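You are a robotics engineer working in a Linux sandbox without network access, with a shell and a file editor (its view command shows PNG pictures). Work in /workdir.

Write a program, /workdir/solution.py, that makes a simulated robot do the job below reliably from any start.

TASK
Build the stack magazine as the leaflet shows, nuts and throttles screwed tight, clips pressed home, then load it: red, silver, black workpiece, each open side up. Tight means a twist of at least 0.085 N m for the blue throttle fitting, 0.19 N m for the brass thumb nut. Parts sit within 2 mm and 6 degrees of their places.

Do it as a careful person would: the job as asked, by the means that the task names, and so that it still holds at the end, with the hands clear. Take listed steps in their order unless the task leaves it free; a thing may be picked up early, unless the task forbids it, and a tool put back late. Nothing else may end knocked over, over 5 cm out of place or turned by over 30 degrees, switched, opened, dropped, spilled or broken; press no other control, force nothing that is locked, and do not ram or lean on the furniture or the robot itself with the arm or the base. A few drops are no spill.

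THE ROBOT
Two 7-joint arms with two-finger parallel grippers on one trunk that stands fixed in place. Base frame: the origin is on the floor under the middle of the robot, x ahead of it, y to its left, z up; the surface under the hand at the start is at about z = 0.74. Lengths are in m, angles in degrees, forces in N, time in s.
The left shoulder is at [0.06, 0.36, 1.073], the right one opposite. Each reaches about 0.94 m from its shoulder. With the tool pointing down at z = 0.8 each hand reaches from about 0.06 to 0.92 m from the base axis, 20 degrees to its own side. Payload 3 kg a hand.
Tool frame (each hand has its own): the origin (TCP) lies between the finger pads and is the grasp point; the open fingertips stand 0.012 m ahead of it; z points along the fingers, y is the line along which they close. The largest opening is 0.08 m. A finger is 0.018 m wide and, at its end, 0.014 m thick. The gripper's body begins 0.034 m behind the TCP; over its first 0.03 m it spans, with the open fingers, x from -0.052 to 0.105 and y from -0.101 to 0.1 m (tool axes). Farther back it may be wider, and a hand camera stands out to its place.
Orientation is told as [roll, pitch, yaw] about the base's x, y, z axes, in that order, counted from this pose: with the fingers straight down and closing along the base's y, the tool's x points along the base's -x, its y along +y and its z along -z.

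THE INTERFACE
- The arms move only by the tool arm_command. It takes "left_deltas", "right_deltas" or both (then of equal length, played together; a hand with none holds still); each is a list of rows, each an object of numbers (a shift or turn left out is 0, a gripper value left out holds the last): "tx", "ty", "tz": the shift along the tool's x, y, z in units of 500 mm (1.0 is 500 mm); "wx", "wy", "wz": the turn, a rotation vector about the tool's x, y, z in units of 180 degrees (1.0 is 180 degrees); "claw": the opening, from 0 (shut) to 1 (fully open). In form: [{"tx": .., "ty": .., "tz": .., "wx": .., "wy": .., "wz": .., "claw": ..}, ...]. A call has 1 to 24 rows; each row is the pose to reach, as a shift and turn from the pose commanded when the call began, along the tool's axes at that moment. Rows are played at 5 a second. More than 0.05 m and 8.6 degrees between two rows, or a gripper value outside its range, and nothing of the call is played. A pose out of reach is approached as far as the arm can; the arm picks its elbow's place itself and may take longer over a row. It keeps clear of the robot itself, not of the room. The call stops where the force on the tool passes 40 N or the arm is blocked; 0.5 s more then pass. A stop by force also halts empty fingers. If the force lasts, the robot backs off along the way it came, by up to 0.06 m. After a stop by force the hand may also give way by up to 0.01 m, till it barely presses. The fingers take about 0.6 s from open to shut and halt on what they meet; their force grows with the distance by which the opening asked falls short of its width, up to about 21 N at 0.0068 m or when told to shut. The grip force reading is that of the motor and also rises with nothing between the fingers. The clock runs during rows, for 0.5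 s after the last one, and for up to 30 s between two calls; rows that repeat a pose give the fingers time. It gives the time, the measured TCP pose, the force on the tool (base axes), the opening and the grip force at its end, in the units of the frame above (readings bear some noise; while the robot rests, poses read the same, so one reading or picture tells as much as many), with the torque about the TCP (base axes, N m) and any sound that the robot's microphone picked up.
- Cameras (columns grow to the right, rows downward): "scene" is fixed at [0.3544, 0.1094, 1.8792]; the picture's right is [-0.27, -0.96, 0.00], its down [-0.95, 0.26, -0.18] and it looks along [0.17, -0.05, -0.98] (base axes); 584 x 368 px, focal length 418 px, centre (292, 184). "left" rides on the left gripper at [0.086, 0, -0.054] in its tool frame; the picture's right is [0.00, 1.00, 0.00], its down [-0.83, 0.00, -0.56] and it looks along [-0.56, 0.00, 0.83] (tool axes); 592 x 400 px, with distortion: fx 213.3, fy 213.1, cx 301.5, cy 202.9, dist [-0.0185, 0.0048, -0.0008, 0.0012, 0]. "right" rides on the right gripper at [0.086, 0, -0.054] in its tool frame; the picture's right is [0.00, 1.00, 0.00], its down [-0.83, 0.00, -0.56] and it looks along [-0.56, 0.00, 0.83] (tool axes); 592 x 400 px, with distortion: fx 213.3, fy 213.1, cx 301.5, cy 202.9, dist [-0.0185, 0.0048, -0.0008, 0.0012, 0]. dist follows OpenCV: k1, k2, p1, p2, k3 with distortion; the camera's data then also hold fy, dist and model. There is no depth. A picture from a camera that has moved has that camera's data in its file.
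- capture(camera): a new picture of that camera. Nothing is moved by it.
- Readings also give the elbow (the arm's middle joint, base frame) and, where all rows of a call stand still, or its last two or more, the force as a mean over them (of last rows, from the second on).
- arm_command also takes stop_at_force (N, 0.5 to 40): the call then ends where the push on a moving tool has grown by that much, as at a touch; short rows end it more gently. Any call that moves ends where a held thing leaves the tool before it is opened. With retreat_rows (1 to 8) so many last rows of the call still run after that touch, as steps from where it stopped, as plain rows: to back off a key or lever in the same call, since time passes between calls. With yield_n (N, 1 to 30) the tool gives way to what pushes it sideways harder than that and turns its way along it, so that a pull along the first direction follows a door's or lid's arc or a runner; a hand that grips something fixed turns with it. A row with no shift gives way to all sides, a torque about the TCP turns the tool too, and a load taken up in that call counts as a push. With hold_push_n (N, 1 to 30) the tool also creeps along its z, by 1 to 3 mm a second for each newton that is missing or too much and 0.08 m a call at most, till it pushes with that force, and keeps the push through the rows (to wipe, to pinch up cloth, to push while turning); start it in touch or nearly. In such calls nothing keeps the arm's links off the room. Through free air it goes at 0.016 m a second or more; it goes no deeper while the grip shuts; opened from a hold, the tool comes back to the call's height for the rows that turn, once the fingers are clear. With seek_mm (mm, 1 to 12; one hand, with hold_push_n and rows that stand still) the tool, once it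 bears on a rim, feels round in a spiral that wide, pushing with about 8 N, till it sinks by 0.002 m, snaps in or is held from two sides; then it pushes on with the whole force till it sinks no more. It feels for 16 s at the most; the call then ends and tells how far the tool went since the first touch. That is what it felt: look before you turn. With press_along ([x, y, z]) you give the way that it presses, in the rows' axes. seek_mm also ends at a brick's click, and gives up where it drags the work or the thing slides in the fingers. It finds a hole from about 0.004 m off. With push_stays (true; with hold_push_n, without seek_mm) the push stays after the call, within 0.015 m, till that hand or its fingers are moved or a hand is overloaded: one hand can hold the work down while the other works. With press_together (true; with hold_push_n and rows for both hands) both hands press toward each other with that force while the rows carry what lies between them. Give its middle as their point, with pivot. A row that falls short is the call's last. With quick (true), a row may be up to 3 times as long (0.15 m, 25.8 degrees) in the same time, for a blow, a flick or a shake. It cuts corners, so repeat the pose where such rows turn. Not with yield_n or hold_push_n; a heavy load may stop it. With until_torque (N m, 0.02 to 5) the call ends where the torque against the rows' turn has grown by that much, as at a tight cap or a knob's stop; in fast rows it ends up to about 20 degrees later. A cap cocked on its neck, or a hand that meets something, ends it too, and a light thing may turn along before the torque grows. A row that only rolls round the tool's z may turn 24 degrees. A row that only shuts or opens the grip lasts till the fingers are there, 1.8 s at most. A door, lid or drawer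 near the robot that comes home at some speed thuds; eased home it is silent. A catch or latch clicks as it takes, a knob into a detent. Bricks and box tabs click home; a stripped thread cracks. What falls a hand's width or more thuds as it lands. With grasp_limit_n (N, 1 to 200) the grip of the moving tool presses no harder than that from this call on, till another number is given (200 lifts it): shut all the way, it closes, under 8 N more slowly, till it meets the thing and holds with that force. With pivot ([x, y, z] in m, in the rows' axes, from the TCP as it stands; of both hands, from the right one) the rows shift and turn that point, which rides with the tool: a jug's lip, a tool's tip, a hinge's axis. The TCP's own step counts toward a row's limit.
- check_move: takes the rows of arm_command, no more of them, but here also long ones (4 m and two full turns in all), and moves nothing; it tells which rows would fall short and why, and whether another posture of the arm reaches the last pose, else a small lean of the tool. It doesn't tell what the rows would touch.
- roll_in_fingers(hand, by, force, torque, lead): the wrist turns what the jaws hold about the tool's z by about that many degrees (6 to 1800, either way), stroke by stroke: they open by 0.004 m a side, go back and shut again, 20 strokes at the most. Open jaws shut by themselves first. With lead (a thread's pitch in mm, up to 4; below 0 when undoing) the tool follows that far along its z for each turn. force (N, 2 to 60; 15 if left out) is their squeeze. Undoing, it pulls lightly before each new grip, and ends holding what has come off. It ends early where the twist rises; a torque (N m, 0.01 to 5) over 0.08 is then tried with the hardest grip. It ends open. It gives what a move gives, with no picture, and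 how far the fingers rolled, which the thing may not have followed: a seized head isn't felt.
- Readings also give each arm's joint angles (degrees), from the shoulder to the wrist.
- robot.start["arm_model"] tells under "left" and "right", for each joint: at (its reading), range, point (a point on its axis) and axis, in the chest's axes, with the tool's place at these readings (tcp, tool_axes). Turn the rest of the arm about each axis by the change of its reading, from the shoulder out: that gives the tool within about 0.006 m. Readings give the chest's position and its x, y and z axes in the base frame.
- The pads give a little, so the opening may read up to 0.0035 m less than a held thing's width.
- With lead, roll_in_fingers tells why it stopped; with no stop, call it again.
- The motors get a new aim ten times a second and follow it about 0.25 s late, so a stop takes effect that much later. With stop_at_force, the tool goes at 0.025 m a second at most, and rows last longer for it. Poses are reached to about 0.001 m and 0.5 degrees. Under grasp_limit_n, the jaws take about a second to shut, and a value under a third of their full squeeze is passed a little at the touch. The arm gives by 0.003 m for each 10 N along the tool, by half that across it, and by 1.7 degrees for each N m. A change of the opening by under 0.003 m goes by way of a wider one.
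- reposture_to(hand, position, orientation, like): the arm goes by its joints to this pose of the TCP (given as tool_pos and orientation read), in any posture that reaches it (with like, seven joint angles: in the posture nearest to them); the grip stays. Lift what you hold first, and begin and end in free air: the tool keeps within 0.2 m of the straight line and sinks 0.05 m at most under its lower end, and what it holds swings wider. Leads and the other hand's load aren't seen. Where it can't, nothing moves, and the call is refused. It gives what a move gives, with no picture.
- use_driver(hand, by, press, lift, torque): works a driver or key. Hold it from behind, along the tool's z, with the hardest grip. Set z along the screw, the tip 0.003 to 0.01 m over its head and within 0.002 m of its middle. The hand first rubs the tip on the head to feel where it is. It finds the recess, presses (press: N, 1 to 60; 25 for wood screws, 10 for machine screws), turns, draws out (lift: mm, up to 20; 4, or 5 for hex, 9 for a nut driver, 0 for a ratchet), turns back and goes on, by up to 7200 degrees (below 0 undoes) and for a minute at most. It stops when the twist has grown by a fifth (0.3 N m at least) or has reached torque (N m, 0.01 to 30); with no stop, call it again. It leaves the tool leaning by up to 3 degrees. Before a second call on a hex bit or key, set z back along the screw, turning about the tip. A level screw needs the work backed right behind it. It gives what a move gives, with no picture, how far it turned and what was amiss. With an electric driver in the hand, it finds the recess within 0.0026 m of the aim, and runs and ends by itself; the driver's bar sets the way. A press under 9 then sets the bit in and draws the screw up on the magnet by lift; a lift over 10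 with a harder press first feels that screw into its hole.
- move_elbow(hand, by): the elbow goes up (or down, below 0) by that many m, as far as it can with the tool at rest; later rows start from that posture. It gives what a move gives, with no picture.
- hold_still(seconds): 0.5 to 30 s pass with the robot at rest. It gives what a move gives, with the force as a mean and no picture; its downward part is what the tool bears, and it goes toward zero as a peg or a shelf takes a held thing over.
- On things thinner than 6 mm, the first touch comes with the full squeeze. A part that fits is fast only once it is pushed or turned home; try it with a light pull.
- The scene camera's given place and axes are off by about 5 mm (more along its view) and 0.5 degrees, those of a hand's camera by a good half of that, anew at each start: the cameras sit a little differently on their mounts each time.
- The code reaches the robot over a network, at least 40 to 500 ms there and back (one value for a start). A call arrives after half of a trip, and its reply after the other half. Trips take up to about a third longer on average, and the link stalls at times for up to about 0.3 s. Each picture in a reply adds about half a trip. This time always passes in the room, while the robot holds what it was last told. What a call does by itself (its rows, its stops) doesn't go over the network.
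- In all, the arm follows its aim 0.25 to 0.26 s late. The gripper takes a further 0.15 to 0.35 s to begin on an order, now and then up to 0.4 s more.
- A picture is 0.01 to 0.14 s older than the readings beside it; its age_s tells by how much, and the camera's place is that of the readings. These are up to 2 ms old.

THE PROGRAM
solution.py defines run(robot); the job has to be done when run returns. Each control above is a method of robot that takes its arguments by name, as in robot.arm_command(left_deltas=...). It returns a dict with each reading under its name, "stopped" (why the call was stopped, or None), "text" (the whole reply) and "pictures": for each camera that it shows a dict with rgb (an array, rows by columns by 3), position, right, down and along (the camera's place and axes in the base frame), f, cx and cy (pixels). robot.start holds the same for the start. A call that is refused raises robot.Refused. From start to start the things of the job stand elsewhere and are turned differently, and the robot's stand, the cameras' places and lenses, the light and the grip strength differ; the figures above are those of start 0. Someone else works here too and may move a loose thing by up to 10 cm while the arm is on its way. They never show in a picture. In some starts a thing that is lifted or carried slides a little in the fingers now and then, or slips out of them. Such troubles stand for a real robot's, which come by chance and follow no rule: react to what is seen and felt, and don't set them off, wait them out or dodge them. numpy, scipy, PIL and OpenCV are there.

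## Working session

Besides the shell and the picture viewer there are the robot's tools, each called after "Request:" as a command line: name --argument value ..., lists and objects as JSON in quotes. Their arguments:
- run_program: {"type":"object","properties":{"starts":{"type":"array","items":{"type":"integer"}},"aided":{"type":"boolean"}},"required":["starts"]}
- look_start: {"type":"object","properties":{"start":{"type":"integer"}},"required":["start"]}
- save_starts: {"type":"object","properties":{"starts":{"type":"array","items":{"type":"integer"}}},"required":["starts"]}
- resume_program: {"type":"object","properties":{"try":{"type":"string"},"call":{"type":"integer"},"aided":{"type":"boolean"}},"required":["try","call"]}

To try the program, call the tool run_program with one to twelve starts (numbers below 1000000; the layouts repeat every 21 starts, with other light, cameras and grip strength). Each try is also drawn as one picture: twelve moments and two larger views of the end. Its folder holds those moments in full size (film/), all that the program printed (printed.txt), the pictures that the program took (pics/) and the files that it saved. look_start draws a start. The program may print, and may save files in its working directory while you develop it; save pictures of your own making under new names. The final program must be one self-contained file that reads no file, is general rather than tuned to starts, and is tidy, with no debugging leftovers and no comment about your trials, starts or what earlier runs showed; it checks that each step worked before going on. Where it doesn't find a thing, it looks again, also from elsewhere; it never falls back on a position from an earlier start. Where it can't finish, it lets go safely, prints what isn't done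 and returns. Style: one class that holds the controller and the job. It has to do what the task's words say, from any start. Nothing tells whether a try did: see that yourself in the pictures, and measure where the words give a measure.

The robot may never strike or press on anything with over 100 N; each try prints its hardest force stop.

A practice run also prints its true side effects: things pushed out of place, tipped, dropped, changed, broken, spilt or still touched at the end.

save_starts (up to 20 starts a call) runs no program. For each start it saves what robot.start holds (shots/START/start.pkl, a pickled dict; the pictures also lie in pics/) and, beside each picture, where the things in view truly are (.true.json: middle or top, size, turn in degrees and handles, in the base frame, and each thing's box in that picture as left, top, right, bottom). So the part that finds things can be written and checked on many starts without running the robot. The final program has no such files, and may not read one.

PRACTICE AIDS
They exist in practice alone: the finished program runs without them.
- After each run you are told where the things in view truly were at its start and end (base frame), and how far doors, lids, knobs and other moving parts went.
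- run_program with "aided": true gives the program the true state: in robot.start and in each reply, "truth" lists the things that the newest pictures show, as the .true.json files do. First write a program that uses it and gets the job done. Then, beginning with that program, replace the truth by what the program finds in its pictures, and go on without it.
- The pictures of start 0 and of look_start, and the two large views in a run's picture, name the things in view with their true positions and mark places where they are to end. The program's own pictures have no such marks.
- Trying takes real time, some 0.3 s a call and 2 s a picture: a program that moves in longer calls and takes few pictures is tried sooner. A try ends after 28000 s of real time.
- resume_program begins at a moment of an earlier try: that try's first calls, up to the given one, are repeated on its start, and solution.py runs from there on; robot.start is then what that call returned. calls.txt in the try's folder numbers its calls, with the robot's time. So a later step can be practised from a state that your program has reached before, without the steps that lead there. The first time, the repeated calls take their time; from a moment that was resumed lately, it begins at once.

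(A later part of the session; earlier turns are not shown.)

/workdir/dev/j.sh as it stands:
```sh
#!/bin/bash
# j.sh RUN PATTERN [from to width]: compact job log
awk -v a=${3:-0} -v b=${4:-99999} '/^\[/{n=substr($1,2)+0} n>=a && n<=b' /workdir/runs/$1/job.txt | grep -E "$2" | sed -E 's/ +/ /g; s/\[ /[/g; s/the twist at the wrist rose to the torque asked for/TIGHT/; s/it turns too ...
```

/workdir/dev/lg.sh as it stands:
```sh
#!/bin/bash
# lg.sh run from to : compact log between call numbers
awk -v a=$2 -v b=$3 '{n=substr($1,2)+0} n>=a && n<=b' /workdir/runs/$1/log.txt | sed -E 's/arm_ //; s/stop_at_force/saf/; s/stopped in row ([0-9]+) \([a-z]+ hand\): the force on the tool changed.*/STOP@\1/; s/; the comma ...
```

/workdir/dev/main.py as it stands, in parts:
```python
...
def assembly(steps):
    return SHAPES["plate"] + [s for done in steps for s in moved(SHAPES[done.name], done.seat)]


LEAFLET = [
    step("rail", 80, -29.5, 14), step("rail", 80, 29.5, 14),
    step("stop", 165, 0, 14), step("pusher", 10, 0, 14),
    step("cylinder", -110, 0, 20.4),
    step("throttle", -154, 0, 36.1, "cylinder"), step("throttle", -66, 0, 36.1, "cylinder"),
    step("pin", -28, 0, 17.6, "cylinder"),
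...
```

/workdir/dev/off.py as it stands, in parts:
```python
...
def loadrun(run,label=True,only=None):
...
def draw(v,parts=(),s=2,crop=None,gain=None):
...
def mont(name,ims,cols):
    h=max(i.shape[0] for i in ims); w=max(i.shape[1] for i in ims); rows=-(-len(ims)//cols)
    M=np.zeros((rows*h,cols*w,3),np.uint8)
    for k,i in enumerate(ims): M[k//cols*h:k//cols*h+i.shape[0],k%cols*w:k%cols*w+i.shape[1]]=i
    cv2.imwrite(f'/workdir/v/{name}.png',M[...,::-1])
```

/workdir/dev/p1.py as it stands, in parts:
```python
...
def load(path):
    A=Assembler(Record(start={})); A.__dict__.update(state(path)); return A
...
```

Request:
run_program --starts '[23,24,26,27,29,33,36,37,39,40]' --aided true

```text
start 23: the program ran to its end; ended at 2080 s after 799 calls; force stops 0; side effects: none; picture: runs/020_start23/film.png
truly, at the start (base frame, m): feeder base plate middle [0.7, -0.075, 0.771], turned -90.0 degrees; gold guide rail middle [0.695, 0.293, 0.753], turned 2.0 degrees; gold guide rail middle [0.931, 0.197, 0.753], turned 21.0 degrees; white pusher middle [0.62, 0.184, 0.751], turned -138.0 degrees; orange link pin middle [0.617, -0.072, 0.756], turned 56.0 degrees; red end stop middle [0.553, 0.086, 0.756], turned -97.0 degrees; blue tube bridge middle [0.851, -0.395, 0.75], turned -39.0 degrees; clear magazine tube middle [0.618, -0.422, 0.775], turned 51.0 degrees; red workpiece middle [0.483, -0.112, 0.752], turned -115.0 degrees; silver workpiece middle [0.652, -0.315, 0.752], turned 46.0 degrees; black workpiece middle [0.746, -0.346, 0.752], turned -105.0 degrees; push cylinder middle [0.536, 0.221, 0.751], turned -87.0 degrees; blue throttle fitting middle [0.462, 0.209, 0.757], turned 95.0 degrees; blue throttle fitting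 middle [0.618, -0.027, 0.757], turned -111.0 degrees; black reed switch middle [0.559, -0.124, 0.772], turned -90.0 degrees; black reed switch middle [0.559, -0.17, 0.772], turned -90.0 degrees
truly, at the end (base frame, m): feeder base plate middle [0.7, -0.075, 0.771], turned -90.0 degrees; gold guide rail middle [0.671, -0.155, 0.767], turned -90.0 degrees; gold guide rail middle [0.729, -0.155, 0.767], turned 90.0 degrees; white pusher middle [0.62, 0.184, 0.751], turned -138.0 degrees; orange link pin middle [0.617, -0.072, 0.756], turned 56.0 degrees; red end stop middle [0.553, 0.086, 0.756], turned -97.0 degrees; blue tube bridge middle [0.851, -0.395, 0.75], turned -39.0 degrees; clear magazine tube middle [0.618, -0.422, 0.775], turned 51.0 degrees; red workpiece middle [0.483, -0.112, 0.752], turned -115.0 degrees; silver workpiece middle [0.652, -0.315, 0.752], turned 46.0 degrees; black workpiece middle [0.746, -0.346, 0.752], turned -105.0 degrees; push cylinder middle [0.536, 0.221, 0.751], turned -87.0 degrees; blue throttle fitting middle [0.462, 0.209, 0.757], turned 95.0 degrees; blue throttle fitting middle [0.618, -0.027, 0.757], turned -111.0 degrees; black reed switch middle [0.559, -0.124, 0.772], turned -90.0 degrees; black reed switch middle [0.559, -0.17, 0.772], turned -90.0 degrees
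Stopped: the stop could not be picked up. Not done: stop, pusher, cylinder, throttle, throttle, pin, sensor, reed, reed, bridge, nut, nut, tube, red workpiece, silver workpiece, black workpiece.

start 24: the program ran to its end; ended at 1766 s after 626 calls; force stops 0; side effects: none; picture: runs/020_start24/film.png
truly, at the start (base frame, m): feeder base plate middle [0.788, -0.019, 0.771], turned -83.0 degrees; gold guide rail middle [0.671, 0.371, 0.753], turned -2.0 degrees; gold guide rail middle [0.89, 0.321, 0.753], turned -2.0 degrees; white pusher middle [0.631, 0.245, 0.751], turned -72.0 degrees; orange link pin middle [0.681, -0.019, 0.756], turned 48.0 degrees; red end stop middle [0.669, 0.137, 0.756], turned -139.0 degrees; blue tube bridge middle [0.778, -0.316, 0.75], turned 11.0 degrees; clear magazine tube middle [0.657, -0.243, 0.775], turned -51.0 degrees; red workpiece middle [0.933, -0.394, 0.752], turned 115.0 degrees; silver workpiece middle [0.655, -0.36, 0.752], turned 72.0 degrees; black workpiece middle [0.572, -0.299, 0.752], turned -56.0 degrees; push cylinder middle [0.526, 0.094, 0.751], turned -83.0 degrees; blue throttle fitting middle [0.682, 0.041, 0.757], turned 132.0 degrees; blue throttle fitting middle [0.688, 0.08, 0.757], turned -83.0 degrees; black reed switch middle [0.595, -0.067, 0.772], turned -90.0 degrees; black reed switch middle [0.595, -0.113, 0.772], turned -90.0 degrees
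truly, at the end (base frame, m): feeder base plate middle [0.766, -0.022, 0.771], turned -83.0 degrees; gold guide rail middle [0.746, -0.105, 0.767], turned -82.0 degrees; gold guide rail middle [0.805, -0.097, 0.767], turned -83.0 degrees; white pusher middle [0.767, -0.032, 0.765], turned -82.0 degrees; orange link pin middle [0.762, 0.005, 0.774], turned 26.0 degrees; red end stop middle [0.786, -0.186, 0.77], turned 98.0 degrees; blue tube bridge middle [0.775, -0.101, 0.791], turned 97.0 degrees; clear magazine tube middle [0.775, -0.101, 0.824], turned -44.0 degrees; silver workpiece middle [0.655, -0.36, 0.752], turned 72.0 degrees; black workpiece middle [0.572, -0.299, 0.752], turned -56.0 degrees; push cylinder middle [0.755, 0.07, 0.771], turned -83.0 degrees; blue throttle fitting middle [0.748, 0.131, 0.793], turned -156.0 degrees; blue throttle fitting middle [0.758, 0.044, 0.793], turned -151.0 degrees; black reed switch middle [0.755, 0.067, 0.779], turned -84.0 degrees; black reed switch middle [0.75, 0.107, 0.779], turned -84.0 degrees; green light sensor middle [0.786, -0.184, 0.79], turned -82.0 degrees
Stopped: no red workpiece is to be seen. Not done: red workpiece, silver workpiece, black workpiece.

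start 26: the program ran to its end; ended at 940 s after 511 calls; force stops 0; side effects: none; picture: runs/020_start26/film.png
truly, at the start (base frame, m): feeder base plate middle [0.707, 0.034, 0.771], turned -89.0 degrees; gold guide rail middle [0.693, 0.405, 0.753], turned 2.0 degrees; gold guide rail middle [0.923, 0.315, 0.753], turned 163.0 degrees; white pusher middle [0.55, 0.335, 0.751], turned 106.0 degrees; orange link pin middle [0.591, 0.153, 0.756], turned 127.0 degrees; red end stop middle [0.703, 0.314, 0.756], turned -3.0 degrees; blue tube bridge middle [0.762, -0.216, 0.75], turned -92.0 degrees; clear magazine tube middle [0.698, -0.317, 0.775], turned -78.0 degrees; red workpiece middle [0.585, -0.153, 0.752], turned -158.0 degrees; silver workpiece middle [0.799, -0.324, 0.752], turned 81.0 degrees; black workpiece middle [0.546, -0.224, 0.752], turned 81.0 degrees; push cylinder middle [0.618, 0.276, 0.751], turned -97.0 degrees; blue throttle fitting middle [0.58, 0.047, 0.757], turned 111.0 degrees; blue throttle fitting middle [0.802, 0.312, 0.757], turned 72.0 degrees; black reed switch middle [0.527, 0.005, 0.772], turned -90.0 degrees; black reed switch middle [0.527, -0.041, 0.772], turned -90.0 degrees
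truly, at the end (base frame, m): feeder base plate middle [0.747, 0.028, 0.771], turned -72.0 degrees; gold guide rail middle [0.757, -0.05, 0.767], turned -48.0 degrees; gold guide rail middle [0.657, -0.059, 0.753], turned 88.0 degrees; white pusher middle [0.55, 0.335, 0.751], turned 106.0 degrees; orange link pin middle [0.591, 0.153, 0.756], turned 127.0 degrees; red end stop middle [0.703, 0.314, 0.756], turned -3.0 degrees; blue tube bridge middle [0.762, -0.216, 0.75], turned -92.0 degrees; clear magazine tube middle [0.698, -0.317, 0.775], turned -78.0 degrees; red workpiece middle [0.585, -0.153, 0.752], turned -158.0 degrees; silver workpiece middle [0.799, -0.324, 0.752], turned 81.0 degrees; black workpiece middle [0.546, -0.224, 0.752], turned 81.0 degrees; push cylinder middle [0.618, 0.276, 0.751], turned -97.0 degrees; blue throttle fitting middle [0.58, 0.047, 0.757], turned 111.0 degrees; blue throttle fitting middle [0.802, 0.312, 0.757], turned 72.0 degrees; black reed switch middle [0.527, 0.005, 0.772], turned -90.0 degrees; black reed switch middle [0.527, -0.041, 0.772], turned -90.0 degrees
Stopped: the rail could not be picked up. Not done: rail, stop, pusher, cylinder, throttle, throttle, pin, sensor, reed, reed, bridge, nut, nut, tube, red workpiece, silver workpiece, black workpiece.

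start 27: the program ran to its end; ended at 311 s after 123 calls; force stops 0; side effects: none; picture: runs/020_start27/film.png
truly, at the start (base frame, m): feeder base plate middle [0.742, -0.023, 0.771], turned -83.0 degrees; gold guide rail middle [0.656, 0.233, 0.753], turned -157.0 degrees; gold guide rail middle [0.812, 0.311, 0.753], turned 95.0 degrees; white pusher middle [0.913, 0.308, 0.751], turned -115.0 degrees; orange link pin middle [0.474, -0.024, 0.756], turned 156.0 degrees; red end stop middle [0.593, 0.146, 0.756], turned 75.0 degrees; blue tube bridge middle [0.829, -0.305, 0.75], turned -49.0 degrees; clear magazine tube middle [0.489, -0.2, 0.775], turned -144.0 degrees; red workpiece middle [0.565, -0.191, 0.752], turned 108.0 degrees; silver workpiece middle [0.697, -0.268, 0.752], turned -35.0 degrees; black workpiece middle [0.644, -0.34, 0.752], turned 169.0 degrees; push cylinder middle [0.61, 0.337, 0.751], turned 177.0 degrees; blue throttle fitting middle [0.627, -0.065, 0.757], turned -64.0 degrees; blue throttle fitting middle [0.624, -0.219, 0.757], turned 107.0 degrees; black reed switch middle [0.533, -0.062, 0.772], turned -88.0 degrees; black reed switch middle [0.535, -0.108, 0.772], turned -88.0 degrees
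truly, at the end (base frame, m): feeder base plate middle [0.739, -0.024, 0.771], turned -84.0 degrees; gold guide rail middle [0.718, -0.107, 0.767], turned 96.0 degrees; gold guide rail middle [0.776, -0.1, 0.767], turned 96.0 degrees; white pusher middle [0.913, 0.308, 0.751], turned -115.0 degrees; orange link pin middle [0.474, -0.024, 0.756], turned 156.0 degrees; red end stop middle [0.756, -0.188, 0.77], turned -84.0 degrees; blue tube bridge middle [0.829, -0.305, 0.75], turned -49.0 degrees; clear magazine tube middle [0.489, -0.2, 0.775], turned -144.0 degrees; red workpiece middle [0.565, -0.191, 0.752], turned 108.0 degrees; silver workpiece middle [0.697, -0.268, 0.752], turned -35.0 degrees; black workpiece middle [0.644, -0.34, 0.752], turned 169.0 degrees; push cylinder middle [0.61, 0.337, 0.751], turned 177.0 degrees; blue throttle fitting middle [0.627, -0.065, 0.757], turned -64.0 degrees; blue throttle fitting middle [0.624, -0.219, 0.757], turned 107.0 degrees; black reed switch middle [0.533, -0.062, 0.772], turned -88.0 degrees; black reed switch middle [0.535, -0.108, 0.772], turned -88.0 degrees
Stopped: no hand can get at the pusher. Not done: pusher, cylinder, throttle, throttle, pin, sensor, reed, reed, bridge, nut, nut, tube, red workpiece, silver workpiece, black workpiece.

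start 29: the program ran to its end; ended at 2244 s after 791 calls; force stops 0; side effects: none; picture: runs/020_start29/film.png
truly, at the start (base frame, m): feeder base plate middle [0.73, 0.0, 0.771], turned -89.0 degrees; gold guide rail middle [0.619, 0.207, 0.753], turned -81.0 degrees; gold guide rail middle [0.811, 0.297, 0.753], turned -84.0 degrees; white pusher middle [0.905, 0.311, 0.751], turned -108.0 degrees; orange link pin middle [0.526, -0.082, 0.756], turned -129.0 degrees; red end stop middle [0.558, 0.348, 0.756], turned -25.0 degrees; blue tube bridge middle [0.941, -0.294, 0.75], turned -104.0 degrees; clear magazine tube middle [0.838, -0.332, 0.775], turned 145.0 degrees; red workpiece middle [0.654, -0.299, 0.752], turned 88.0 degrees; silver workpiece middle [0.556, -0.261, 0.752], turned -92.0 degrees; black workpiece middle [0.728, -0.278, 0.752], turned 112.0 degrees; push cylinder middle [0.682, 0.401, 0.751], turned 6.0 degrees; blue throttle fitting middle [0.498, 0.094, 0.757], turned 75.0 degrees; blue throttle fitting middle [0.834, 0.041, 0.757], turned -38.0 degrees; black reed switch middle [0.603, -0.079, 0.772], turned -88.0 degrees; black reed switch middle [0.605, -0.125, 0.772], turned -88.0 degrees
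truly, at the end (base frame, m): feeder base plate middle [0.722, -0.002, 0.771], turned -91.0 degrees; gold guide rail middle [0.691, -0.082, 0.767], turned -90.0 degrees; gold guide rail middle [0.751, -0.083, 0.767], turned -91.0 degrees; white pusher middle [0.722, -0.012, 0.765], turned -91.0 degrees; orange link pin middle [0.723, 0.026, 0.774], turned -116.0 degrees; red end stop middle [0.72, -0.167, 0.77], turned 89.0 degrees; blue tube bridge middle [0.721, -0.082, 0.791], turned -91.0 degrees; clear magazine tube middle [0.721, -0.083, 0.824], turned -173.0 degrees; red workpiece middle [0.722, -0.08, 0.766], turned 117.0 degrees; silver workpiece middle [0.72, -0.083, 0.791], turned -77.0 degrees; black workpiece middle [0.72, -0.083, 0.816], turned 142.0 degrees; push cylinder middle [0.723, 0.09, 0.771], turned -90.0 degrees; blue throttle fitting middle [0.723, 0.064, 0.793], turned -10.0 degrees; blue throttle fitting middle [0.723, 0.152, 0.793], turned 67.0 degrees; black reed switch middle [0.723, 0.088, 0.779], turned -90.0 degrees; black reed switch middle [0.723, 0.128, 0.779], turned -90.0 degrees
truly, parts that move: left hand button slides from 0 (shut) to 4 (open) mm: -0 at the start, -0 to -0 on the way, -0 at the end
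The magazine is built and loaded.

start 33: the program ran to its end; ended at 1740 s after 898 calls; force stops 0; side effects: none; picture: runs/020_start33/film.png
truly, at the start (base frame, m): feeder base plate middle [0.747, 0.084, 0.771], turned -91.0 degrees; gold guide rail middle [0.755, 0.382, 0.753], turned -91.0 degrees; gold guide rail middle [0.889, 0.39, 0.753], turned 180.0 degrees; white pusher middle [0.71, 0.365, 0.751], turned -90.0 degrees; orange link pin middle [0.519, 0.026, 0.756], turned 109.0 degrees; red end stop middle [0.532, 0.286, 0.756], turned 26.0 degrees; blue tube bridge middle [0.81, -0.207, 0.75], turned -96.0 degrees; clear magazine tube middle [0.562, -0.07, 0.775], turned -74.0 degrees; red workpiece middle [0.846, 0.164, 0.752], turned -24.0 degrees; silver workpiece middle [0.813, -0.319, 0.752], turned 116.0 degrees; black workpiece middle [0.586, -0.195, 0.752], turned 79.0 degrees; push cylinder middle [0.601, 0.366, 0.751], turned -90.0 degrees; blue throttle fitting middle [0.653, -0.036, 0.757], turned 2.0 degrees; blue throttle fitting middle [0.66, 0.224, 0.757], turned -74.0 degrees; black reed switch middle [0.603, 0.079, 0.772], turned -87.0 degrees; black reed switch middle [0.606, 0.033, 0.772], turned -87.0 degrees
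truly, at the end (base frame, m): feeder base plate middle [0.746, 0.086, 0.771], turned -91.0 degrees; gold guide rail middle [0.52, 0.14, 0.753], turned -90.0 degrees; gold guide rail middle [0.703, 0.008, 0.762], turned 37.0 degrees; white pusher middle [0.71, 0.365, 0.751], turned -90.0 degrees; orange link pin middle [0.519, 0.026, 0.756], turned 109.0 degrees; red end stop middle [0.532, 0.286, 0.756], turned 26.0 degrees; blue tube bridge middle [0.81, -0.207, 0.75], turned -96.0 degrees; clear magazine tube middle [0.562, -0.07, 0.775], turned -74.0 degrees; red workpiece middle [0.846, 0.164, 0.752], turned -24.0 degrees; silver workpiece middle [0.813, -0.319, 0.752], turned 116.0 degrees; black workpiece middle [0.586, -0.195, 0.752], turned 79.0 degrees; push cylinder middle [0.601, 0.366, 0.751], turned -90.0 degrees; blue throttle fitting middle [0.602, -0.059, 0.749], turned 67.0 degrees; blue throttle fitting middle [0.66, 0.224, 0.757], turned -74.0 degrees; black reed switch middle [0.603, 0.079, 0.772], turned -87.0 degrees; black reed switch middle [0.606, 0.033, 0.772], turned -87.0 degrees
Stopped: the rail could not be lined up. Not done: rail, stop, pusher, cylinder, throttle, throttle, pin, sensor, reed, reed, bridge, nut, nut, tube, red workpiece, silver workpiece, black workpiece.

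start 36: the program ran to its end; ended at 1547 s after 506 calls; force stops 0; side effects: none; picture: runs/020_start36/film.png
truly, at the start (base frame, m): feeder base plate middle [0.746, -0.021, 0.771], turned -91.0 degrees; gold guide rail middle [0.718, 0.275, 0.753], turned -102.0 degrees; gold guide rail middle [0.856, 0.313, 0.753], turned 92.0 degrees; white pusher middle [0.501, 0.231, 0.751], turned 125.0 degrees; orange link pin middle [0.626, -0.155, 0.756], turned -123.0 degrees; red end stop middle [0.792, 0.279, 0.756], turned 84.0 degrees; blue tube bridge middle [0.856, -0.306, 0.75], turned -9.0 degrees; clear magazine tube middle [0.554, -0.267, 0.775], turned 18.0 degrees; red workpiece middle [0.471, -0.123, 0.752], turned 45.0 degrees; silver workpiece middle [0.635, 0.05, 0.752], turned -98.0 degrees; black workpiece middle [0.519, -0.395, 0.752], turned 84.0 degrees; push cylinder middle [0.606, 0.257, 0.751], turned 110.0 degrees; blue throttle fitting middle [0.471, 0.051, 0.757], turned 170.0 degrees; blue throttle fitting middle [0.634, -0.008, 0.757], turned -108.0 degrees; black reed switch middle [0.545, -0.067, 0.772], turned -90.0 degrees; black reed switch middle [0.545, -0.113, 0.772], turned -90.0 degrees
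truly, at the end (base frame, m): feeder base plate middle [0.733, -0.023, 0.771], turned -91.0 degrees; gold guide rail middle [0.702, -0.102, 0.767], turned -91.0 degrees; gold guide rail middle [0.761, -0.103, 0.767], turned 89.0 degrees; white pusher middle [0.733, -0.032, 0.765], turned -91.0 degrees; orange link pin middle [0.734, 0.006, 0.774], turned -125.0 degrees; red end stop middle [0.73, -0.188, 0.77], turned 89.0 degrees; blue tube bridge middle [0.731, -0.102, 0.791], turned 89.0 degrees; clear magazine tube middle [0.731, -0.103, 0.824], turned 20.0 degrees; red workpiece middle [0.732, -0.104, 0.766], turned 58.0 degrees; silver workpiece middle [0.732, -0.104, 0.791], turned -69.0 degrees; black workpiece middle [0.731, -0.101, 0.816], turned 68.0 degrees; push cylinder middle [0.736, 0.07, 0.771], turned -91.0 degrees; blue throttle fitting middle [0.735, 0.043, 0.793], turned 171.0 degrees; blue throttle fitting middle [0.737, 0.131, 0.793], turned -91.0 degrees; black reed switch middle [0.736, 0.067, 0.779], turned -92.0 degrees; black reed switch middle [0.737, 0.107, 0.779], turned -91.0 degrees
The magazine is built and loaded.

start 37: the program ran to its end; ended at 1333 s after 753 calls; force stops 1, the hardest at 40 N; side effects: none; picture: runs/020_start37/film.png
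truly, at the start (base frame, m): feeder base plate middle [0.74, -0.049, 0.771], turned -91.0 degrees; gold guide rail middle [0.752, 0.228, 0.753], turned -106.0 degrees; gold guide rail middle [0.91, 0.235, 0.753], turned 174.0 degrees; white pusher middle [0.584, 0.118, 0.751], turned -61.0 degrees; orange link pin middle [0.861, 0.112, 0.756], turned -31.0 degrees; red end stop middle [0.649, -0.069, 0.756], turned -18.0 degrees; blue tube bridge middle [0.787, -0.352, 0.75], turned -84.0 degrees; clear magazine tube middle [0.667, -0.296, 0.775], turned -17.0 degrees; red workpiece middle [0.885, -0.483, 0.752], turned 142.0 degrees; silver workpiece middle [0.528, -0.263, 0.752], turned -12.0 degrees; black workpiece middle [0.603, -0.4, 0.752], turned -90.0 degrees; push cylinder middle [0.589, 0.248, 0.751], turned -38.0 degrees; blue throttle fitting middle [0.524, 0.002, 0.757], turned -58.0 degrees; blue throttle fitting middle [0.644, 0.017, 0.757], turned 166.0 degrees; black reed switch middle [0.579, -0.125, 0.772], turned -91.0 degrees; black reed switch middle [0.579, -0.171, 0.772], turned -91.0 degrees
truly, at the end (base frame, m): feeder base plate middle [0.751, -0.063, 0.771], turned -72.0 degrees; gold guide rail middle [0.742, -0.149, 0.767], turned -80.0 degrees; gold guide rail middle [0.804, -0.128, 0.794], turned 106.0 degrees; white pusher middle [0.584, 0.118, 0.751], turned -61.0 degrees; orange link pin middle [0.861, 0.112, 0.756], turned -31.0 degrees; red end stop middle [0.649, -0.069, 0.756], turned -18.0 degrees; blue tube bridge middle [0.787, -0.352, 0.75], turned -84.0 degrees; clear magazine tube middle [0.667, -0.296, 0.775], turned -17.0 degrees; red workpiece middle [0.885, -0.483, 0.752], turned 142.0 degrees; silver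 workpiece middle [0.528, -0.263, 0.752], turned -12.0 degrees; black workpiece middle [0.603, -0.4, 0.752], turned -90.0 degrees; push cylinder middle [0.589, 0.248, 0.751], turned -38.0 degrees; blue throttle fitting middle [0.524, 0.002, 0.757], turned -58.0 degrees; blue throttle fitting middle [0.644, 0.017, 0.757], turned 166.0 degrees; black reed switch middle [0.579, -0.125, 0.772], turned -91.0 degrees; black reed switch middle [0.579, -0.171, 0.772], turned -91.0 degrees
Stopped: the stop could not be picked up. Not done: stop, pusher, cylinder, throttle, throttle, pin, sensor, reed, reed, bridge, nut, nut, tube, red workpiece, silver workpiece, black workpiece.

start 39: the program ran to its end; ended at 682 s after 283 calls; force stops 0; side effects: none; picture: runs/020_start39/film.png
truly, at the start (base frame, m): feeder base plate middle [0.719, -0.066, 0.771], turned -90.0 degrees; gold guide rail middle [0.928, 0.252, 0.753], turned 107.0 degrees; gold guide rail middle [0.799, 0.227, 0.753], turned -97.0 degrees; white pusher middle [0.68, 0.194, 0.751], turned -78.0 degrees; orange link pin middle [0.487, -0.383, 0.756], turned 80.0 degrees; red end stop middle [0.621, 0.301, 0.756], turned 146.0 degrees; blue tube bridge middle [0.881, -0.373, 0.75], turned -2.0 degrees; clear magazine tube middle [0.72, -0.42, 0.775], turned 70.0 degrees; red workpiece middle [0.758, -0.5, 0.752], turned 16.0 degrees; silver workpiece middle [0.573, -0.365, 0.752], turned 39.0 degrees; black workpiece middle [0.595, -0.284, 0.752], turned 109.0 degrees; push cylinder middle [0.566, 0.187, 0.751], turned -137.0 degrees; blue throttle fitting middle [0.454, 0.26, 0.757], turned 163.0 degrees; blue throttle fitting middle [0.807, 0.074, 0.757], turned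 176.0 degrees; black reed switch middle [0.518, -0.157, 0.772], turned -81.0 degrees; black reed switch middle [0.525, -0.203, 0.772], turned -81.0 degrees
truly, at the end (base frame, m): feeder base plate middle [0.718, -0.067, 0.771], turned -90.0 degrees; gold guide rail middle [0.748, -0.147, 0.767], turned 91.0 degrees; gold guide rail middle [0.692, -0.147, 0.776], turned -86.0 degrees; white pusher middle [0.68, 0.194, 0.751], turned -78.0 degrees; orange link pin middle [0.487, -0.383, 0.756], turned 80.0 degrees; red end stop middle [0.719, -0.232, 0.77], turned 90.0 degrees; blue tube bridge middle [0.881, -0.373, 0.75], turned -2.0 degrees; clear magazine tube middle [0.72, -0.42, 0.775], turned 70.0 degrees; red workpiece middle [0.758, -0.5, 0.752], turned 16.0 degrees; silver workpiece middle [0.573, -0.365, 0.752], turned 39.0 degrees; black workpiece middle [0.595, -0.284, 0.752], turned 109.0 degrees; push cylinder middle [0.566, 0.187, 0.751], turned -137.0 degrees; blue throttle fitting middle [0.454, 0.26, 0.757], turned 163.0 degrees; blue throttle fitting middle [0.807, 0.074, 0.757], turned 176.0 degrees; black reed switch middle [0.518, -0.157, 0.772], turned -81.0 degrees; black reed switch middle [0.525, -0.203, 0.772], turned -81.0 degrees
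Stopped: no hand can get at the pusher. Not done: pusher, cylinder, throttle, throttle, pin, sensor, reed, reed, bridge, nut, nut, tube, red workpiece, silver workpiece, black workpiece.

start 40: the program ran to its end; ended at 1541 s after 468 calls; force stops 0; side effects: none; picture: runs/020_start40/film.png
truly, at the start (base frame, m): feeder base plate middle [0.756, -0.003, 0.771], turned -91.0 degrees; gold guide rail middle [0.942, 0.332, 0.753], turned 106.0 degrees; gold guide rail middle [0.641, 0.427, 0.753], turned -11.0 degrees; white pusher middle [0.864, 0.303, 0.751], turned -82.0 degrees; orange link pin middle [0.679, 0.111, 0.756], turned -116.0 degrees; red end stop middle [0.524, 0.108, 0.756], turned 102.0 degrees; blue tube bridge middle [0.838, -0.323, 0.75], turned 134.0 degrees; clear magazine tube middle [0.684, -0.261, 0.775], turned 143.0 degrees; red workpiece middle [0.663, -0.185, 0.752], turned -12.0 degrees; silver workpiece middle [0.605, -0.262, 0.752], turned 58.0 degrees; black workpiece middle [0.576, -0.187, 0.752], turned 110.0 degrees; push cylinder middle [0.643, 0.313, 0.751], turned 131.0 degrees; blue throttle fitting middle [0.652, 0.028, 0.757], turned 166.0 degrees; blue throttle fitting middle [0.533, 0.308, 0.757], turned -94.0 degrees; black reed switch middle [0.595, -0.017, 0.772], turned -90.0 degrees; black reed switch middle [0.595, -0.063, 0.772], turned -90.0 degrees
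truly, at the end (base frame, m): feeder base plate middle [0.753, -0.004, 0.771], turned -91.0 degrees; gold guide rail middle [0.78, -0.084, 0.767], turned 89.0 degrees; gold guide rail middle [0.721, -0.083, 0.767], turned -91.0 degrees; white pusher middle [0.752, -0.014, 0.765], turned -92.0 degrees; orange link pin middle [0.753, 0.024, 0.774], turned 167.0 degrees; red end stop middle [0.749, -0.17, 0.77], turned 89.0 degrees; blue tube bridge middle [0.75, -0.085, 0.791], turned 89.0 degrees; clear magazine tube middle [0.751, -0.084, 0.824], turned 172.0 degrees; red workpiece middle [0.751, -0.086, 0.766], turned 18.0 degrees; silver workpiece middle [0.75, -0.086, 0.791], turned 72.0 degrees; black workpiece middle [0.751, -0.084, 0.816], turned 121.0 degrees; push cylinder middle [0.755, 0.088, 0.771], turned -92.0 degrees; blue throttle fitting middle [0.754, 0.062, 0.793], turned 122.0 degrees; blue throttle fitting middle [0.756, 0.15, 0.793], turned -117.0 degrees; black reed switch middle [0.755, 0.086, 0.779], turned -92.0 degrees; black reed switch middle [0.756, 0.126, 0.779], turned -92.0 degrees
The magazine is built and loaded.
```

```bash
cd /workdir/dev
./j.sh 020_start23 '.' 85 150 140 | head -30; echo; ./j.sh 020_start24 '!|enlist|survey' 0 9999 170 | head -14
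```

```text
[85] plate plate s0.66 c0.95 d [-0.3 -0.2 0. 0. -0. 0. ]
[85] inspect rail s0.87 c0.99 d [-0.1 -0.8 0. 0.5 0.5 -0.3]
[85] == 2 stop t=211
[85] plan stop [552.8 86.1 740. ] 82 r lean 0 x 0 slant 0 cost 7
[87] see stop s0.58 c0.83 d [-0.8 -1. -0. -0. 0. 0. ]
[87] !neighbours gone ['pin']
[87] !not picked gap 79.8
[94] !located pin [616.5 -72.7 740. ] -0 ['[616.5 -72.7 740. ] -0 m1.07 s0.63 c0.75', '[616.6 -72.9 774.3] -165 tilt 178 m0.73 s0.37 c0.46',
[94] plan stop [553.7 85.1 740. ] 82 r lean 0 x 0 slant 0 cost 7
[97] see stop s0.58 c0.82 #1 d [0.1 -0.6 -0. -0. -0. 0.2]
[97] !neighbours gone ['pin']
[97] !not picked gap 79.8
[104] !located pin [616.5 -72.6 740. ] -0 ['[616.5 -72.6 740. ] -0 m1.10 s0.63 c0.75', '[616.6 -72.8 774.5] -136 tilt 178 m0.72 s0.37 c0.46'
[104] plan stop [553.7 85.2 740. ] 82 r lean 0 x 0 slant 0 cost 7
[107] see stop s0.59 c0.82 d [-0. -0. -0. -0. 0. -0.]
[107] !neighbours gone ['pin']
[107] !not picked gap 79.8
[114] !located pin [616.4 -72.5 740. ] -0 ['[616.4 -72.5 740. ] -0 m1.10 s0.62 c0.75', '[616.9 -72.9 773.8] -90 tilt 178 m0.73 s0.37 c0.46',
[114] plan stop [553.8 85.1 740. ] 82 r lean 0 x 0 slant 0 cost 7
[117] see stop s0.56 c0.81 d [-0.1 -0.1 -0. -0. 0. -0.1]
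[117] !neighbours gone ['pin']
[117] !not picked gap 79.8
[124] !located pin [616.5 -72.6 740. ] -0 ['[616.5 -72.6 740. ] -0 m1.10 s0.65 c0.76', '[616.7 -73.2 774.2] -81 tilt 177 m0.73 s0.36 c0.46',
[124] plan stop [553.8 85. 740. ] 82 r lean 0 x 0 slant 0 cost 7
[127] see stop s0.54 c0.83 d [0.1 0.3 -0. -0. 0. 0. ]
[127] !neighbours gone ['pin']
[127] !not picked gap 79.8
[134] !located pin [616.5 -72.5 740. ] -0 ['[616.5 -72.5 740. ] -0 m1.08 s0.63 c0.74', '[616.6 -73. 774.5] -94 tilt 177 m0.72 s0.35 c0.46', 
[134] plan stop [553.6 85.2 740. ] 82 r lean 0 x 0 slant 0 cost 7
[137] see stop s0.56 c0.82 #1 d [-0.1 -0.2 -0. -0. 0. 0.2]

[32] survey lost: [] plate [787.6 -18.8 739.9] -83
[65] !draw plate
[89] !draw plate
[133] !draw plate
[148] !draw plate
[469] !! mount the red workpiece did not stay in its place
[498] !NOT located red workpiece [773.7 -100.5 848. ] 127 ['[709. -520.8 740. ] -0 m0.49 s0.15 c0.34', '[708.1 -577.5 740. ] 0 m0.48 s0.10 c0.34', '[706.2 -520.6 769.8] 1
[498] !! next_move no red workpiece is to be seen
[528] !NOT located red workpiece [773.7 -100.5 848. ] 127 ['[708.8 -520.7 740. ] -0 m0.49 s0.15 c0.34', '[705.7 -577.9 740. ] 0 m0.49 s0.11 c0.34', '[706.8 -521.1 769.1] 
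[528] !! next_move no red workpiece is to be seen
[558] !NOT located red workpiece [773.7 -100.5 848. ] 127 ['[708.7 -520.8 740. ] -0 m0.49 s0.14 c0.34', '[706.4 -578.8 740. ] -0 m0.49 s0.12 c0.35', '[706.7 -520.1 769.7]
[558] !! next_move no red workpiece is to be seen
[561] !reposture left
[591] !NOT located red workpiece [773.7 -100.5 848. ] 127 ['[705.7 -520.6 740. ] 0 m0.48 s0.15 c0.34', '[705.9 -577.1 740. ] 0 m0.49 s0.11 c0.33', '[706.5 -519.7 769.8] -
```

```bash
cd /workdir/dev; for s in 24 29 36 40; do echo $s; ./j.sh 020_start$s 'roll|probe|== (5|6|12|13) ' | sed -E 's/^\[[0-9]+\] //; s/\[[0-9. -]+ ([0-9.]+)\]/z\1/; s/roll //; s/\.0 / /; s/z([78])/z/' | cut -c1-40 | tr '\n' ';' | cut -c1-800; echo; done
```

```text
24
== 5 throttle t=398;720 6 z98.4;302 4 z98.9 TIGHT;1 2 z98.8 TIGHT;== 6 throttle t=527;720 6 z98.7;344 5 [760.1 43.8 799. ] TIGHT;2 2 z99.9 TIGHT;probe;2 2 z98.9 TIGHT;== 12 nut t=897;720 6 z17.4;720 6 z16.7;720 6 z16.7;11 2 z16.7 TIGHT;1 2 z16.7 TIGHT;== 13 nut t=1136;720 6 z16.7;720 6 z15.8;720 6 z15.2;11 2 z15.5 TIGHT;1 2 z15.6 TIGHT;probe;8 2 z14.9 TIGHT;

29
== 5 throttle t=489;720 6 [724.4 152.7 798. ];303 4 z97.3 TIGHT;1 2 z97.3 TIGHT;== 6 throttle t=658;720 6 z98.2;302 4 z96.7 TIGHT;1 2 z97.9 TIGHT;probe;2 2 z97.8 TIGHT;== 12 nut t=1629;720 6 z15.9;720 6 z15.2;720 6 z14.5;12 2 [693.2 -43.4 816. ] TIGHT;2 2 z16.6 TIGHT;== 13 nut t=1876;720 6 z16.3;720 6 z15.6;720 6 z15.3;11 2 z15.3 TIGHT;2 2 z15.2 TIGHT;probe;200 3 z14.5;

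36
== 5 throttle t=409;720 6 z00.6;303 4 z00.7 TIGHT;1 2 z02.8 TIGHT;== 6 throttle t=558;720 6 z00.3;344 5 z00.7 TIGHT;2 2 [736.3 42.9 802. ] TIGHT;probe;2 2 z01.8 TIGHT pop;== 12 nut t=925;720 6 z17.7;720 6 z18.3;720 6 z17.1;1 2 z18.2 TIGHT;1 2 z18.1 TIGHT;== 13 nut t=1159;720 6 [760.1 -142.2 818. ];720 6 z18.2;720 6 z16.4;2 2 z18.6 TIGHT;8 2 z17.4 TIGHT;probe;11 2 z16.3 TIGHT;

40
== 5 throttle t=354;720 6 [757.1 149.7 798. ];355 5 z97.9 TIGHT;2 2 [756.7 150. 799. ] TIGHT;== 6 throttle t=502;720 6 z00.4 pop;== 6 throttle t=613;345 5 z99.8 TIGHT;2 2 z99.8 TIGHT;probe;2 2 [754.9 62.6 799. ] TIGHT;== 12 nut t=916;720 6 z18.4;720 6 z16.7;720 6 z16.3;11 2 z17.4 TIGHT;1 2 z17.3 TIGHT;== 13 nut t=1148;720 6 z18.6;720 6 z18.;720 6 z15.8;9 2 z18.1 TIGHT;1 2 z18.1 TIGHT;probe;1 2 z17.7 TIGHT;
```

```bash
cd /workdir/dev; export OMP_NUM_THREADS=1 OPENBLAS_NUM_THREADS=1; cat > sv.py <<'E'
"""sv.py RUN:n[:x0,y0,x1,y1[:scale]] ... : views with the believed parts drawn in -> v/m.png"""
from off import *
ims=[]
for a in sys.argv[1:]:
    f=a.split(':'); n=int(f[1]); D=pickle.load(open(f'../runs/{f[0]}/dev.pkl','rb'))
    d=min(D['views'],key=lambda d:abs(d['n']-n)); _,V=loadrun(f[0],only=[d['n']]); v=V[0]
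    P=[(assembly([s for s in LEAFLET[:d['done']] if not s.fall]) if nm=='plate' else nm,F) for nm,F in v.parts]
    crop=tuple(map(int,f[2].split(','))) if len(f)>2 and f[2] else None
    ims.append(draw(v,[] if len(f)>4 else P,int(f[3]) if len(f)>3 else 1,crop))
mont('m',ims,min(len(ims),2 if ims[0].shape[1]>450 else 3 if ims[0].shape[1]>320 else 4))
E
python sv.py 020_start23:87 020_start24:469 020_start24:463 020_start24:133; ./j.sh 020_start24 '.' 452 470 140;  ./j.sh 020_start24 'draw|plate plate|==|plan' 32 165 100 | head -24
```

```text
[452] plate plate s0.61 c0.88 d [-0.1 -0.1 -0. 0. -0. 0. ]
[452] inspect tube s0.73 c0.57 d [0.6 -0.9 -0.6 0.8 -0.4 0. ]
[452] == 15 red workpiece t=1418
[452] plan red workpiece [932. -393.6 740. ] -0 r lean 40 x 0 slant 0 cost 24
[454] see red workpiece s0.78 c1.00 d [0.3 0.3 -0. 0. 0. 0. ]
[459] picked gap 38.8
[461] held red workpiece s0.67 c1.00 d [-0.4 0.4 -0.4 0.3 0.1 -0. ]
[461] plate plate s0.62 c0.74 d [-0.3 -1.2 -0. 0. -0. 0.4]
[461] base tube s0.57 c0.21 d [0.1 -1.2 -0. 0. 0. -0. ]
[464] release off [0.1 0.5 -0.8]
[469] plate plate s0.57 c0.77 d [0.5 1.2 0. -0. 0. -0.5]
[469] inspect red workpiece s0.27 c0.25 #2 d [-0.4 1.1 5.2 -0.2 -0.1 -0. ]
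[469] !! mount the red workpiece did not stay in its place
[469] == 15 red workpiece t=1450
[32] == 0 rail t=51
[32] plan rail [670.3 371.1 740. ] -3 l lean 0 x 0 slant 0 cost 16 -> [580. 160. 740.] 150
[47] plan rail [580.9 159.6 740. ] -30 r lean 0 x 0 slant 0 cost 3
[58] plate plate s0.71 c1.00 d [0. 0.4 0. -0. 0. -0.1]
[65] plate plate s0.65 c0.96 d [-0.1 -0.3 -0. 0. -0. 0. ]
[65] == 1 rail t=146
[65] !draw plate
[73] plate plate s0.51 c0.94 #1 d [0.3 -2.9 -0. -0. 0. -0.1]
[73] plan rail [889.4 321.3 740. ] -2 l lean 20 x 0 slant 0 cost 44 -> [560. 200. 740.] 150
[89] !draw plate
[99] plate plate s0.35 c0.92 #1 d [1.5 -0.8 -0. -0. 0. -0.2]
[99] plan rail [560.9 199.7 740. ] -30 r lean 10 x 0 slant 0 cost 9
[108] plate plate s0.69 c0.95 #1 d [0.3 2.5 0. 0. -0. 0.7]
[116] plate plate s0.70 c0.93 d [0.3 -0.5 -0. -0. 0. -0.1]
[116] == 2 stop t=255
[116] plan stop [668.8 137. 740. ] 40 r lean 0 x 0 slant 0 cost 12
[126] plate plate s0.63 c0.96 d [0. -0.1 -0. 0. -0. 0. ]
[133] plate plate s0.59 c0.95 d [-0. -0.1 -0. 0. 0. -0. ]
[133] == 3 pusher t=283
[133] !draw plate
[133] plan pusher [630.1 245.3 740. ] -72 l lean 0 x -17 slant 0 cost 27 -> [620. 160. 740.] 0
[148] !draw plate
[148] plan pusher [620.8 159.6 740. ] 0 r lean 0 x -17 slant 0 cost 17
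[159] plate plate s0.50 c0.96 #1 d [-0.8 -0.1 -0. -0. 0. -0.1]
```

View /workdir/v/m.png

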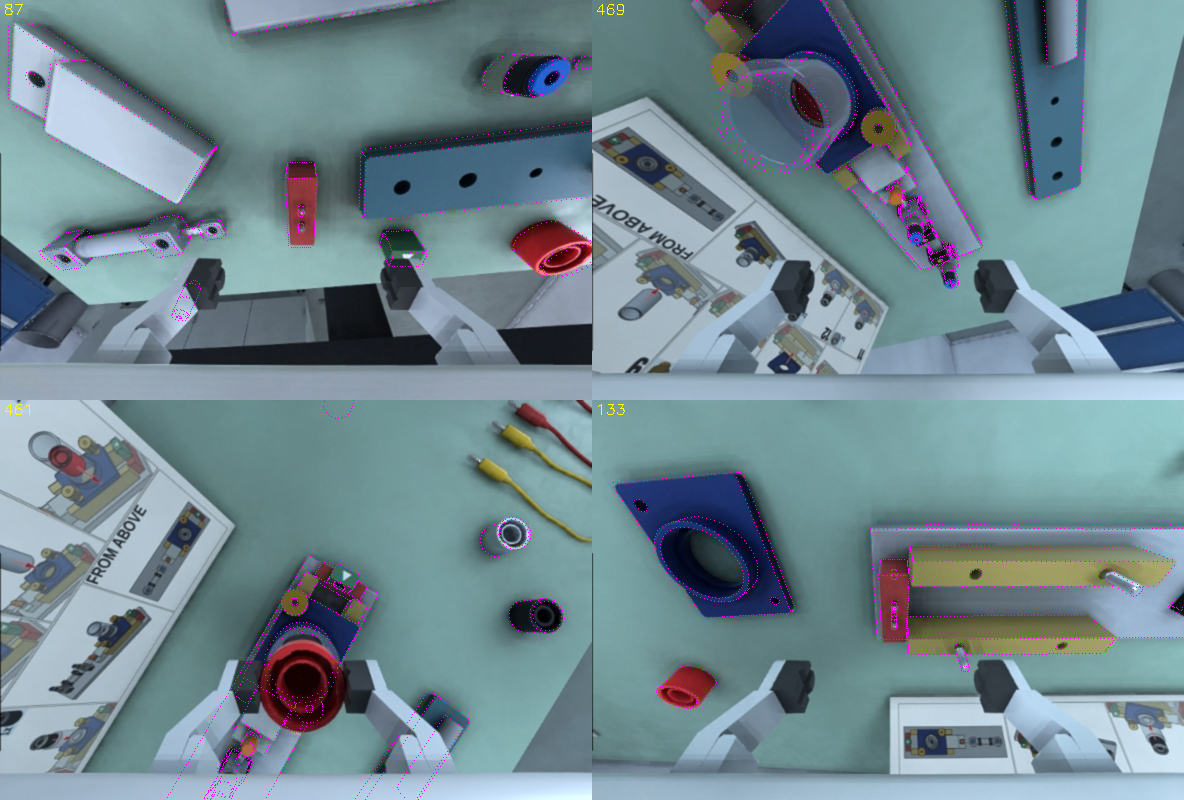

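```bash
cd /workdir/dev; ./lg.sh 020_start24 66 73 150 | grep -v '##'; ./lg.sh 020_start24 90 97 150 | grep -v '##'; echo; ./j.sh 020_start26 '.' 32 130 125 | grep -v 'plate plate' | head -42
```

```text
[66] 151s r 21 gap: 80.0 at [852.7 -13.1 809.9] [0.2 39.1 -173.2] F [0.4,0.4,0.4] M [0.0,0.0,-0.03] gap 80.0 0.0 | q [14,71,16,56,-59,23,-124]
[67] 153s r 4 saf: 6,gap: 0.0 at [853.1 -10.6 781.6] [0.2 39. -173.2] F [-0.6,0.7,0.6] M [-0.01,0.01,0.02] gap 0.0 31.4 | q 
[68] 155s r 6 saf: 6 at [853.6 -10.4 756.2] [-0.2 39.1 -173.9] F [-0.4,-0.3,0.6] M [-0.01,0.01,0.0] gap 0.0 31.1 | q [16,81,15,46,-58,22,-125]
[69] 157s r 12 saf: 20 at [840.5 -11.5 763.7] [0. 38.3 -173.6] F [-0.4,-0.4,-0.7] M [0.0,-0.01,0.02] gap 0.0 31.5 STOP@8
[70] 158s r 1 at [845.8 -11.9 764.3] [-0.1 38.4 -173.6] F [-0.3,0.0,0.8] M [-0.06,0.07,0.04] gap 0.0 31.4 | q 
[71] 159s r 4 at [845.2 -12. 793.1] [-0.1 38.4 -173.6] F [-0.8,0.9,0.5] M [0.02,0.03,-0.03] gap 0.0 31.4 | q 
[72] 160s r 3 gap: 80.0 at [846.4 -12.5 824.4] [-0.1 38.7 -173.6] F [0.4,-0.1,1.0] M [0.01,0.04,0.0] gap 79.5 0.2 | q 
[90] 199s l 18 at [581.2 561.7 1048.5] [0. 0.1 0. ] F [1.2,0.3,-0.3] M [-0.01,-0.04,0.01] gap 80.0 0.1 | q [-53,4,32,118,-2,59,-19]
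[91] 205s r 24 gap: 80.0 at [768.4 -174.3 853.2] [-16.9 11.5 129.4] F [-0.2,-0.2,-0.2] M [0.03,0.04,0.04] gap 79.5 0.1 | q [-5,44,21,97,-37,25,-91]
[92] 208s r 14 gap: 80.0 at [847.8 -12. 808.6] [-0.1 29.2 -173.5] F [0.2,-0.4,0.4] M [-0.02,-0.01,-0.01] gap 79.5 0.0 | q [12,74,24,52,-49,35,-137]
[93] 210s r 4 saf: 6,gap: 0.0 at [847.1 -12.5 779.2] [-0.2 29.1 -173.8] F [0.0,0.9,1.0] M [-0.03,-0.05,-0.01] gap 0.0 31.4 | q 
[94] 212s r 6 saf: 6 at [847.8 -12.1 759.1] [0.1 29.5 -173.7] F [-0.2,0.4,-0.5] M [0.04,-0.04,-0.03] gap 0.0 30.6 | q [14,82,22,43,-49,34,-138]
[95] 215s r 12 saf: 20 at [822.9 -12.3 764.2] [0.2 29.9 -173.7] F [-0.6,-0.6,-0.4] M [-0.01,0.02,-0.01] gap 0.0 31.2 STOP@12
[96] 216s r 1 at [828.4 -12. 764.1] [0.2 29.8 -173.8] F [0.3,0.3,0.6] M [-0.02,0.01,-0.01] gap 0.0 31.5 | q 
[97] 217s r 4 at [828.4 -12.7 793.8] [0.2 29.9 -173.8] F [0.4,0.0,-0.4] M [0.02,-0.02,-0.02] gap 0.0 31.3 | q 

[32] survey lost: [] plate [707. 33.8 738.7] -89
[32] == 0 rail t=56
[32] plan rail [693.4 406.1 740. ] 2 l lean 0 x 0 slant 0 cost 2
[35] see rail s0.86 c0.98 d [-0.2 -1. -0. 0. -0. -0.1]
[40] picked gap 16.0
[43] held rail s0.80 c0.97 d [0.8 -0.2 -4.2 0.2 -0.4 -0.2]
[47] seek [[0.0, .001, -0.0193]] sank
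[48] seek [[.0011, .0004, -.0001]] sank
[48] release off [1.1 0.4 27.5]
[52] inspect rail s0.16 c0.94 d [-0.5 0.9 -0.7 -0.1 0.7 1.5]
[52] == 1 rail t=130
[52] plan rail [923.4 315.5 740. ] 163 l lean 20 x -25 slant 0 cost 15
[54] see rail s0.84 c0.99 d [0.8 0.4 -0. -0. -0. 0.1]
[59] picked gap 15.7
[62] held rail s0.78 c0.99 d [1.2 -0.4 -0.1 0. -0.1 -0.1]
[68] !located plate [706.6 34.1 739.7] -89 ['[706.6 34.1 739.7] -89 m0.60 s0.42 c0.80', '[863.7 4.1 739.8] 92 m0.26 s0.10 c0.
[70] held rail s0.77 c0.99 d [-0. 0. -0. 0.1 -0. 0. ]
[76] !located plate [706.6 34. 739.7] -89 ['[706.6 34. 739.7] -89 m0.59 s0.44 c0.80', '[867.5 10.7 738.9] 92 m0.27 s0.12 c0.3
[78] held rail s0.50 c0.96 d [-0.1 -0.4 -1.7 -0.2 2.1 -0.3]
[84] !located plate [706.8 34.1 739.7] -89 ['[706.8 34.1 739.7] -89 m0.58 s0.44 c0.80', '[867. 9.8 739.5] 93 m0.28 s0.11 c0.3
[86] held rail s0.78 c0.98 #1 d [-0.5 0.3 -1.7 0.2 1.7 0.3]
[92] !located plate [706.6 33.9 739.9] -89 ['[706.6 33.9 739.9] -89 m0.60 s0.44 c0.79', '[867.1 9.3 739.3] 92 m0.27 s0.12 c0.
[92] !! line_up the rail could not be lined up
[96] held rail s0.59 c0.98 #6 d [4.7 0.1 0.5 0.1 -7.9 0. ]
[101] == 1 rail t=244
[101] plan rail [460.6 79.9 740. ] -90 r lean 0 x 0 slant 0 cost 2
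[106] see rail s0.79 c0.99 d [-0.4 0.4 -0. -0. -0. 0. ]
[111] picked gap 15.6
[113] held rail s0.76 c0.97 d [1.1 -0. -1.1 0.2 -0.7 0.3]
```

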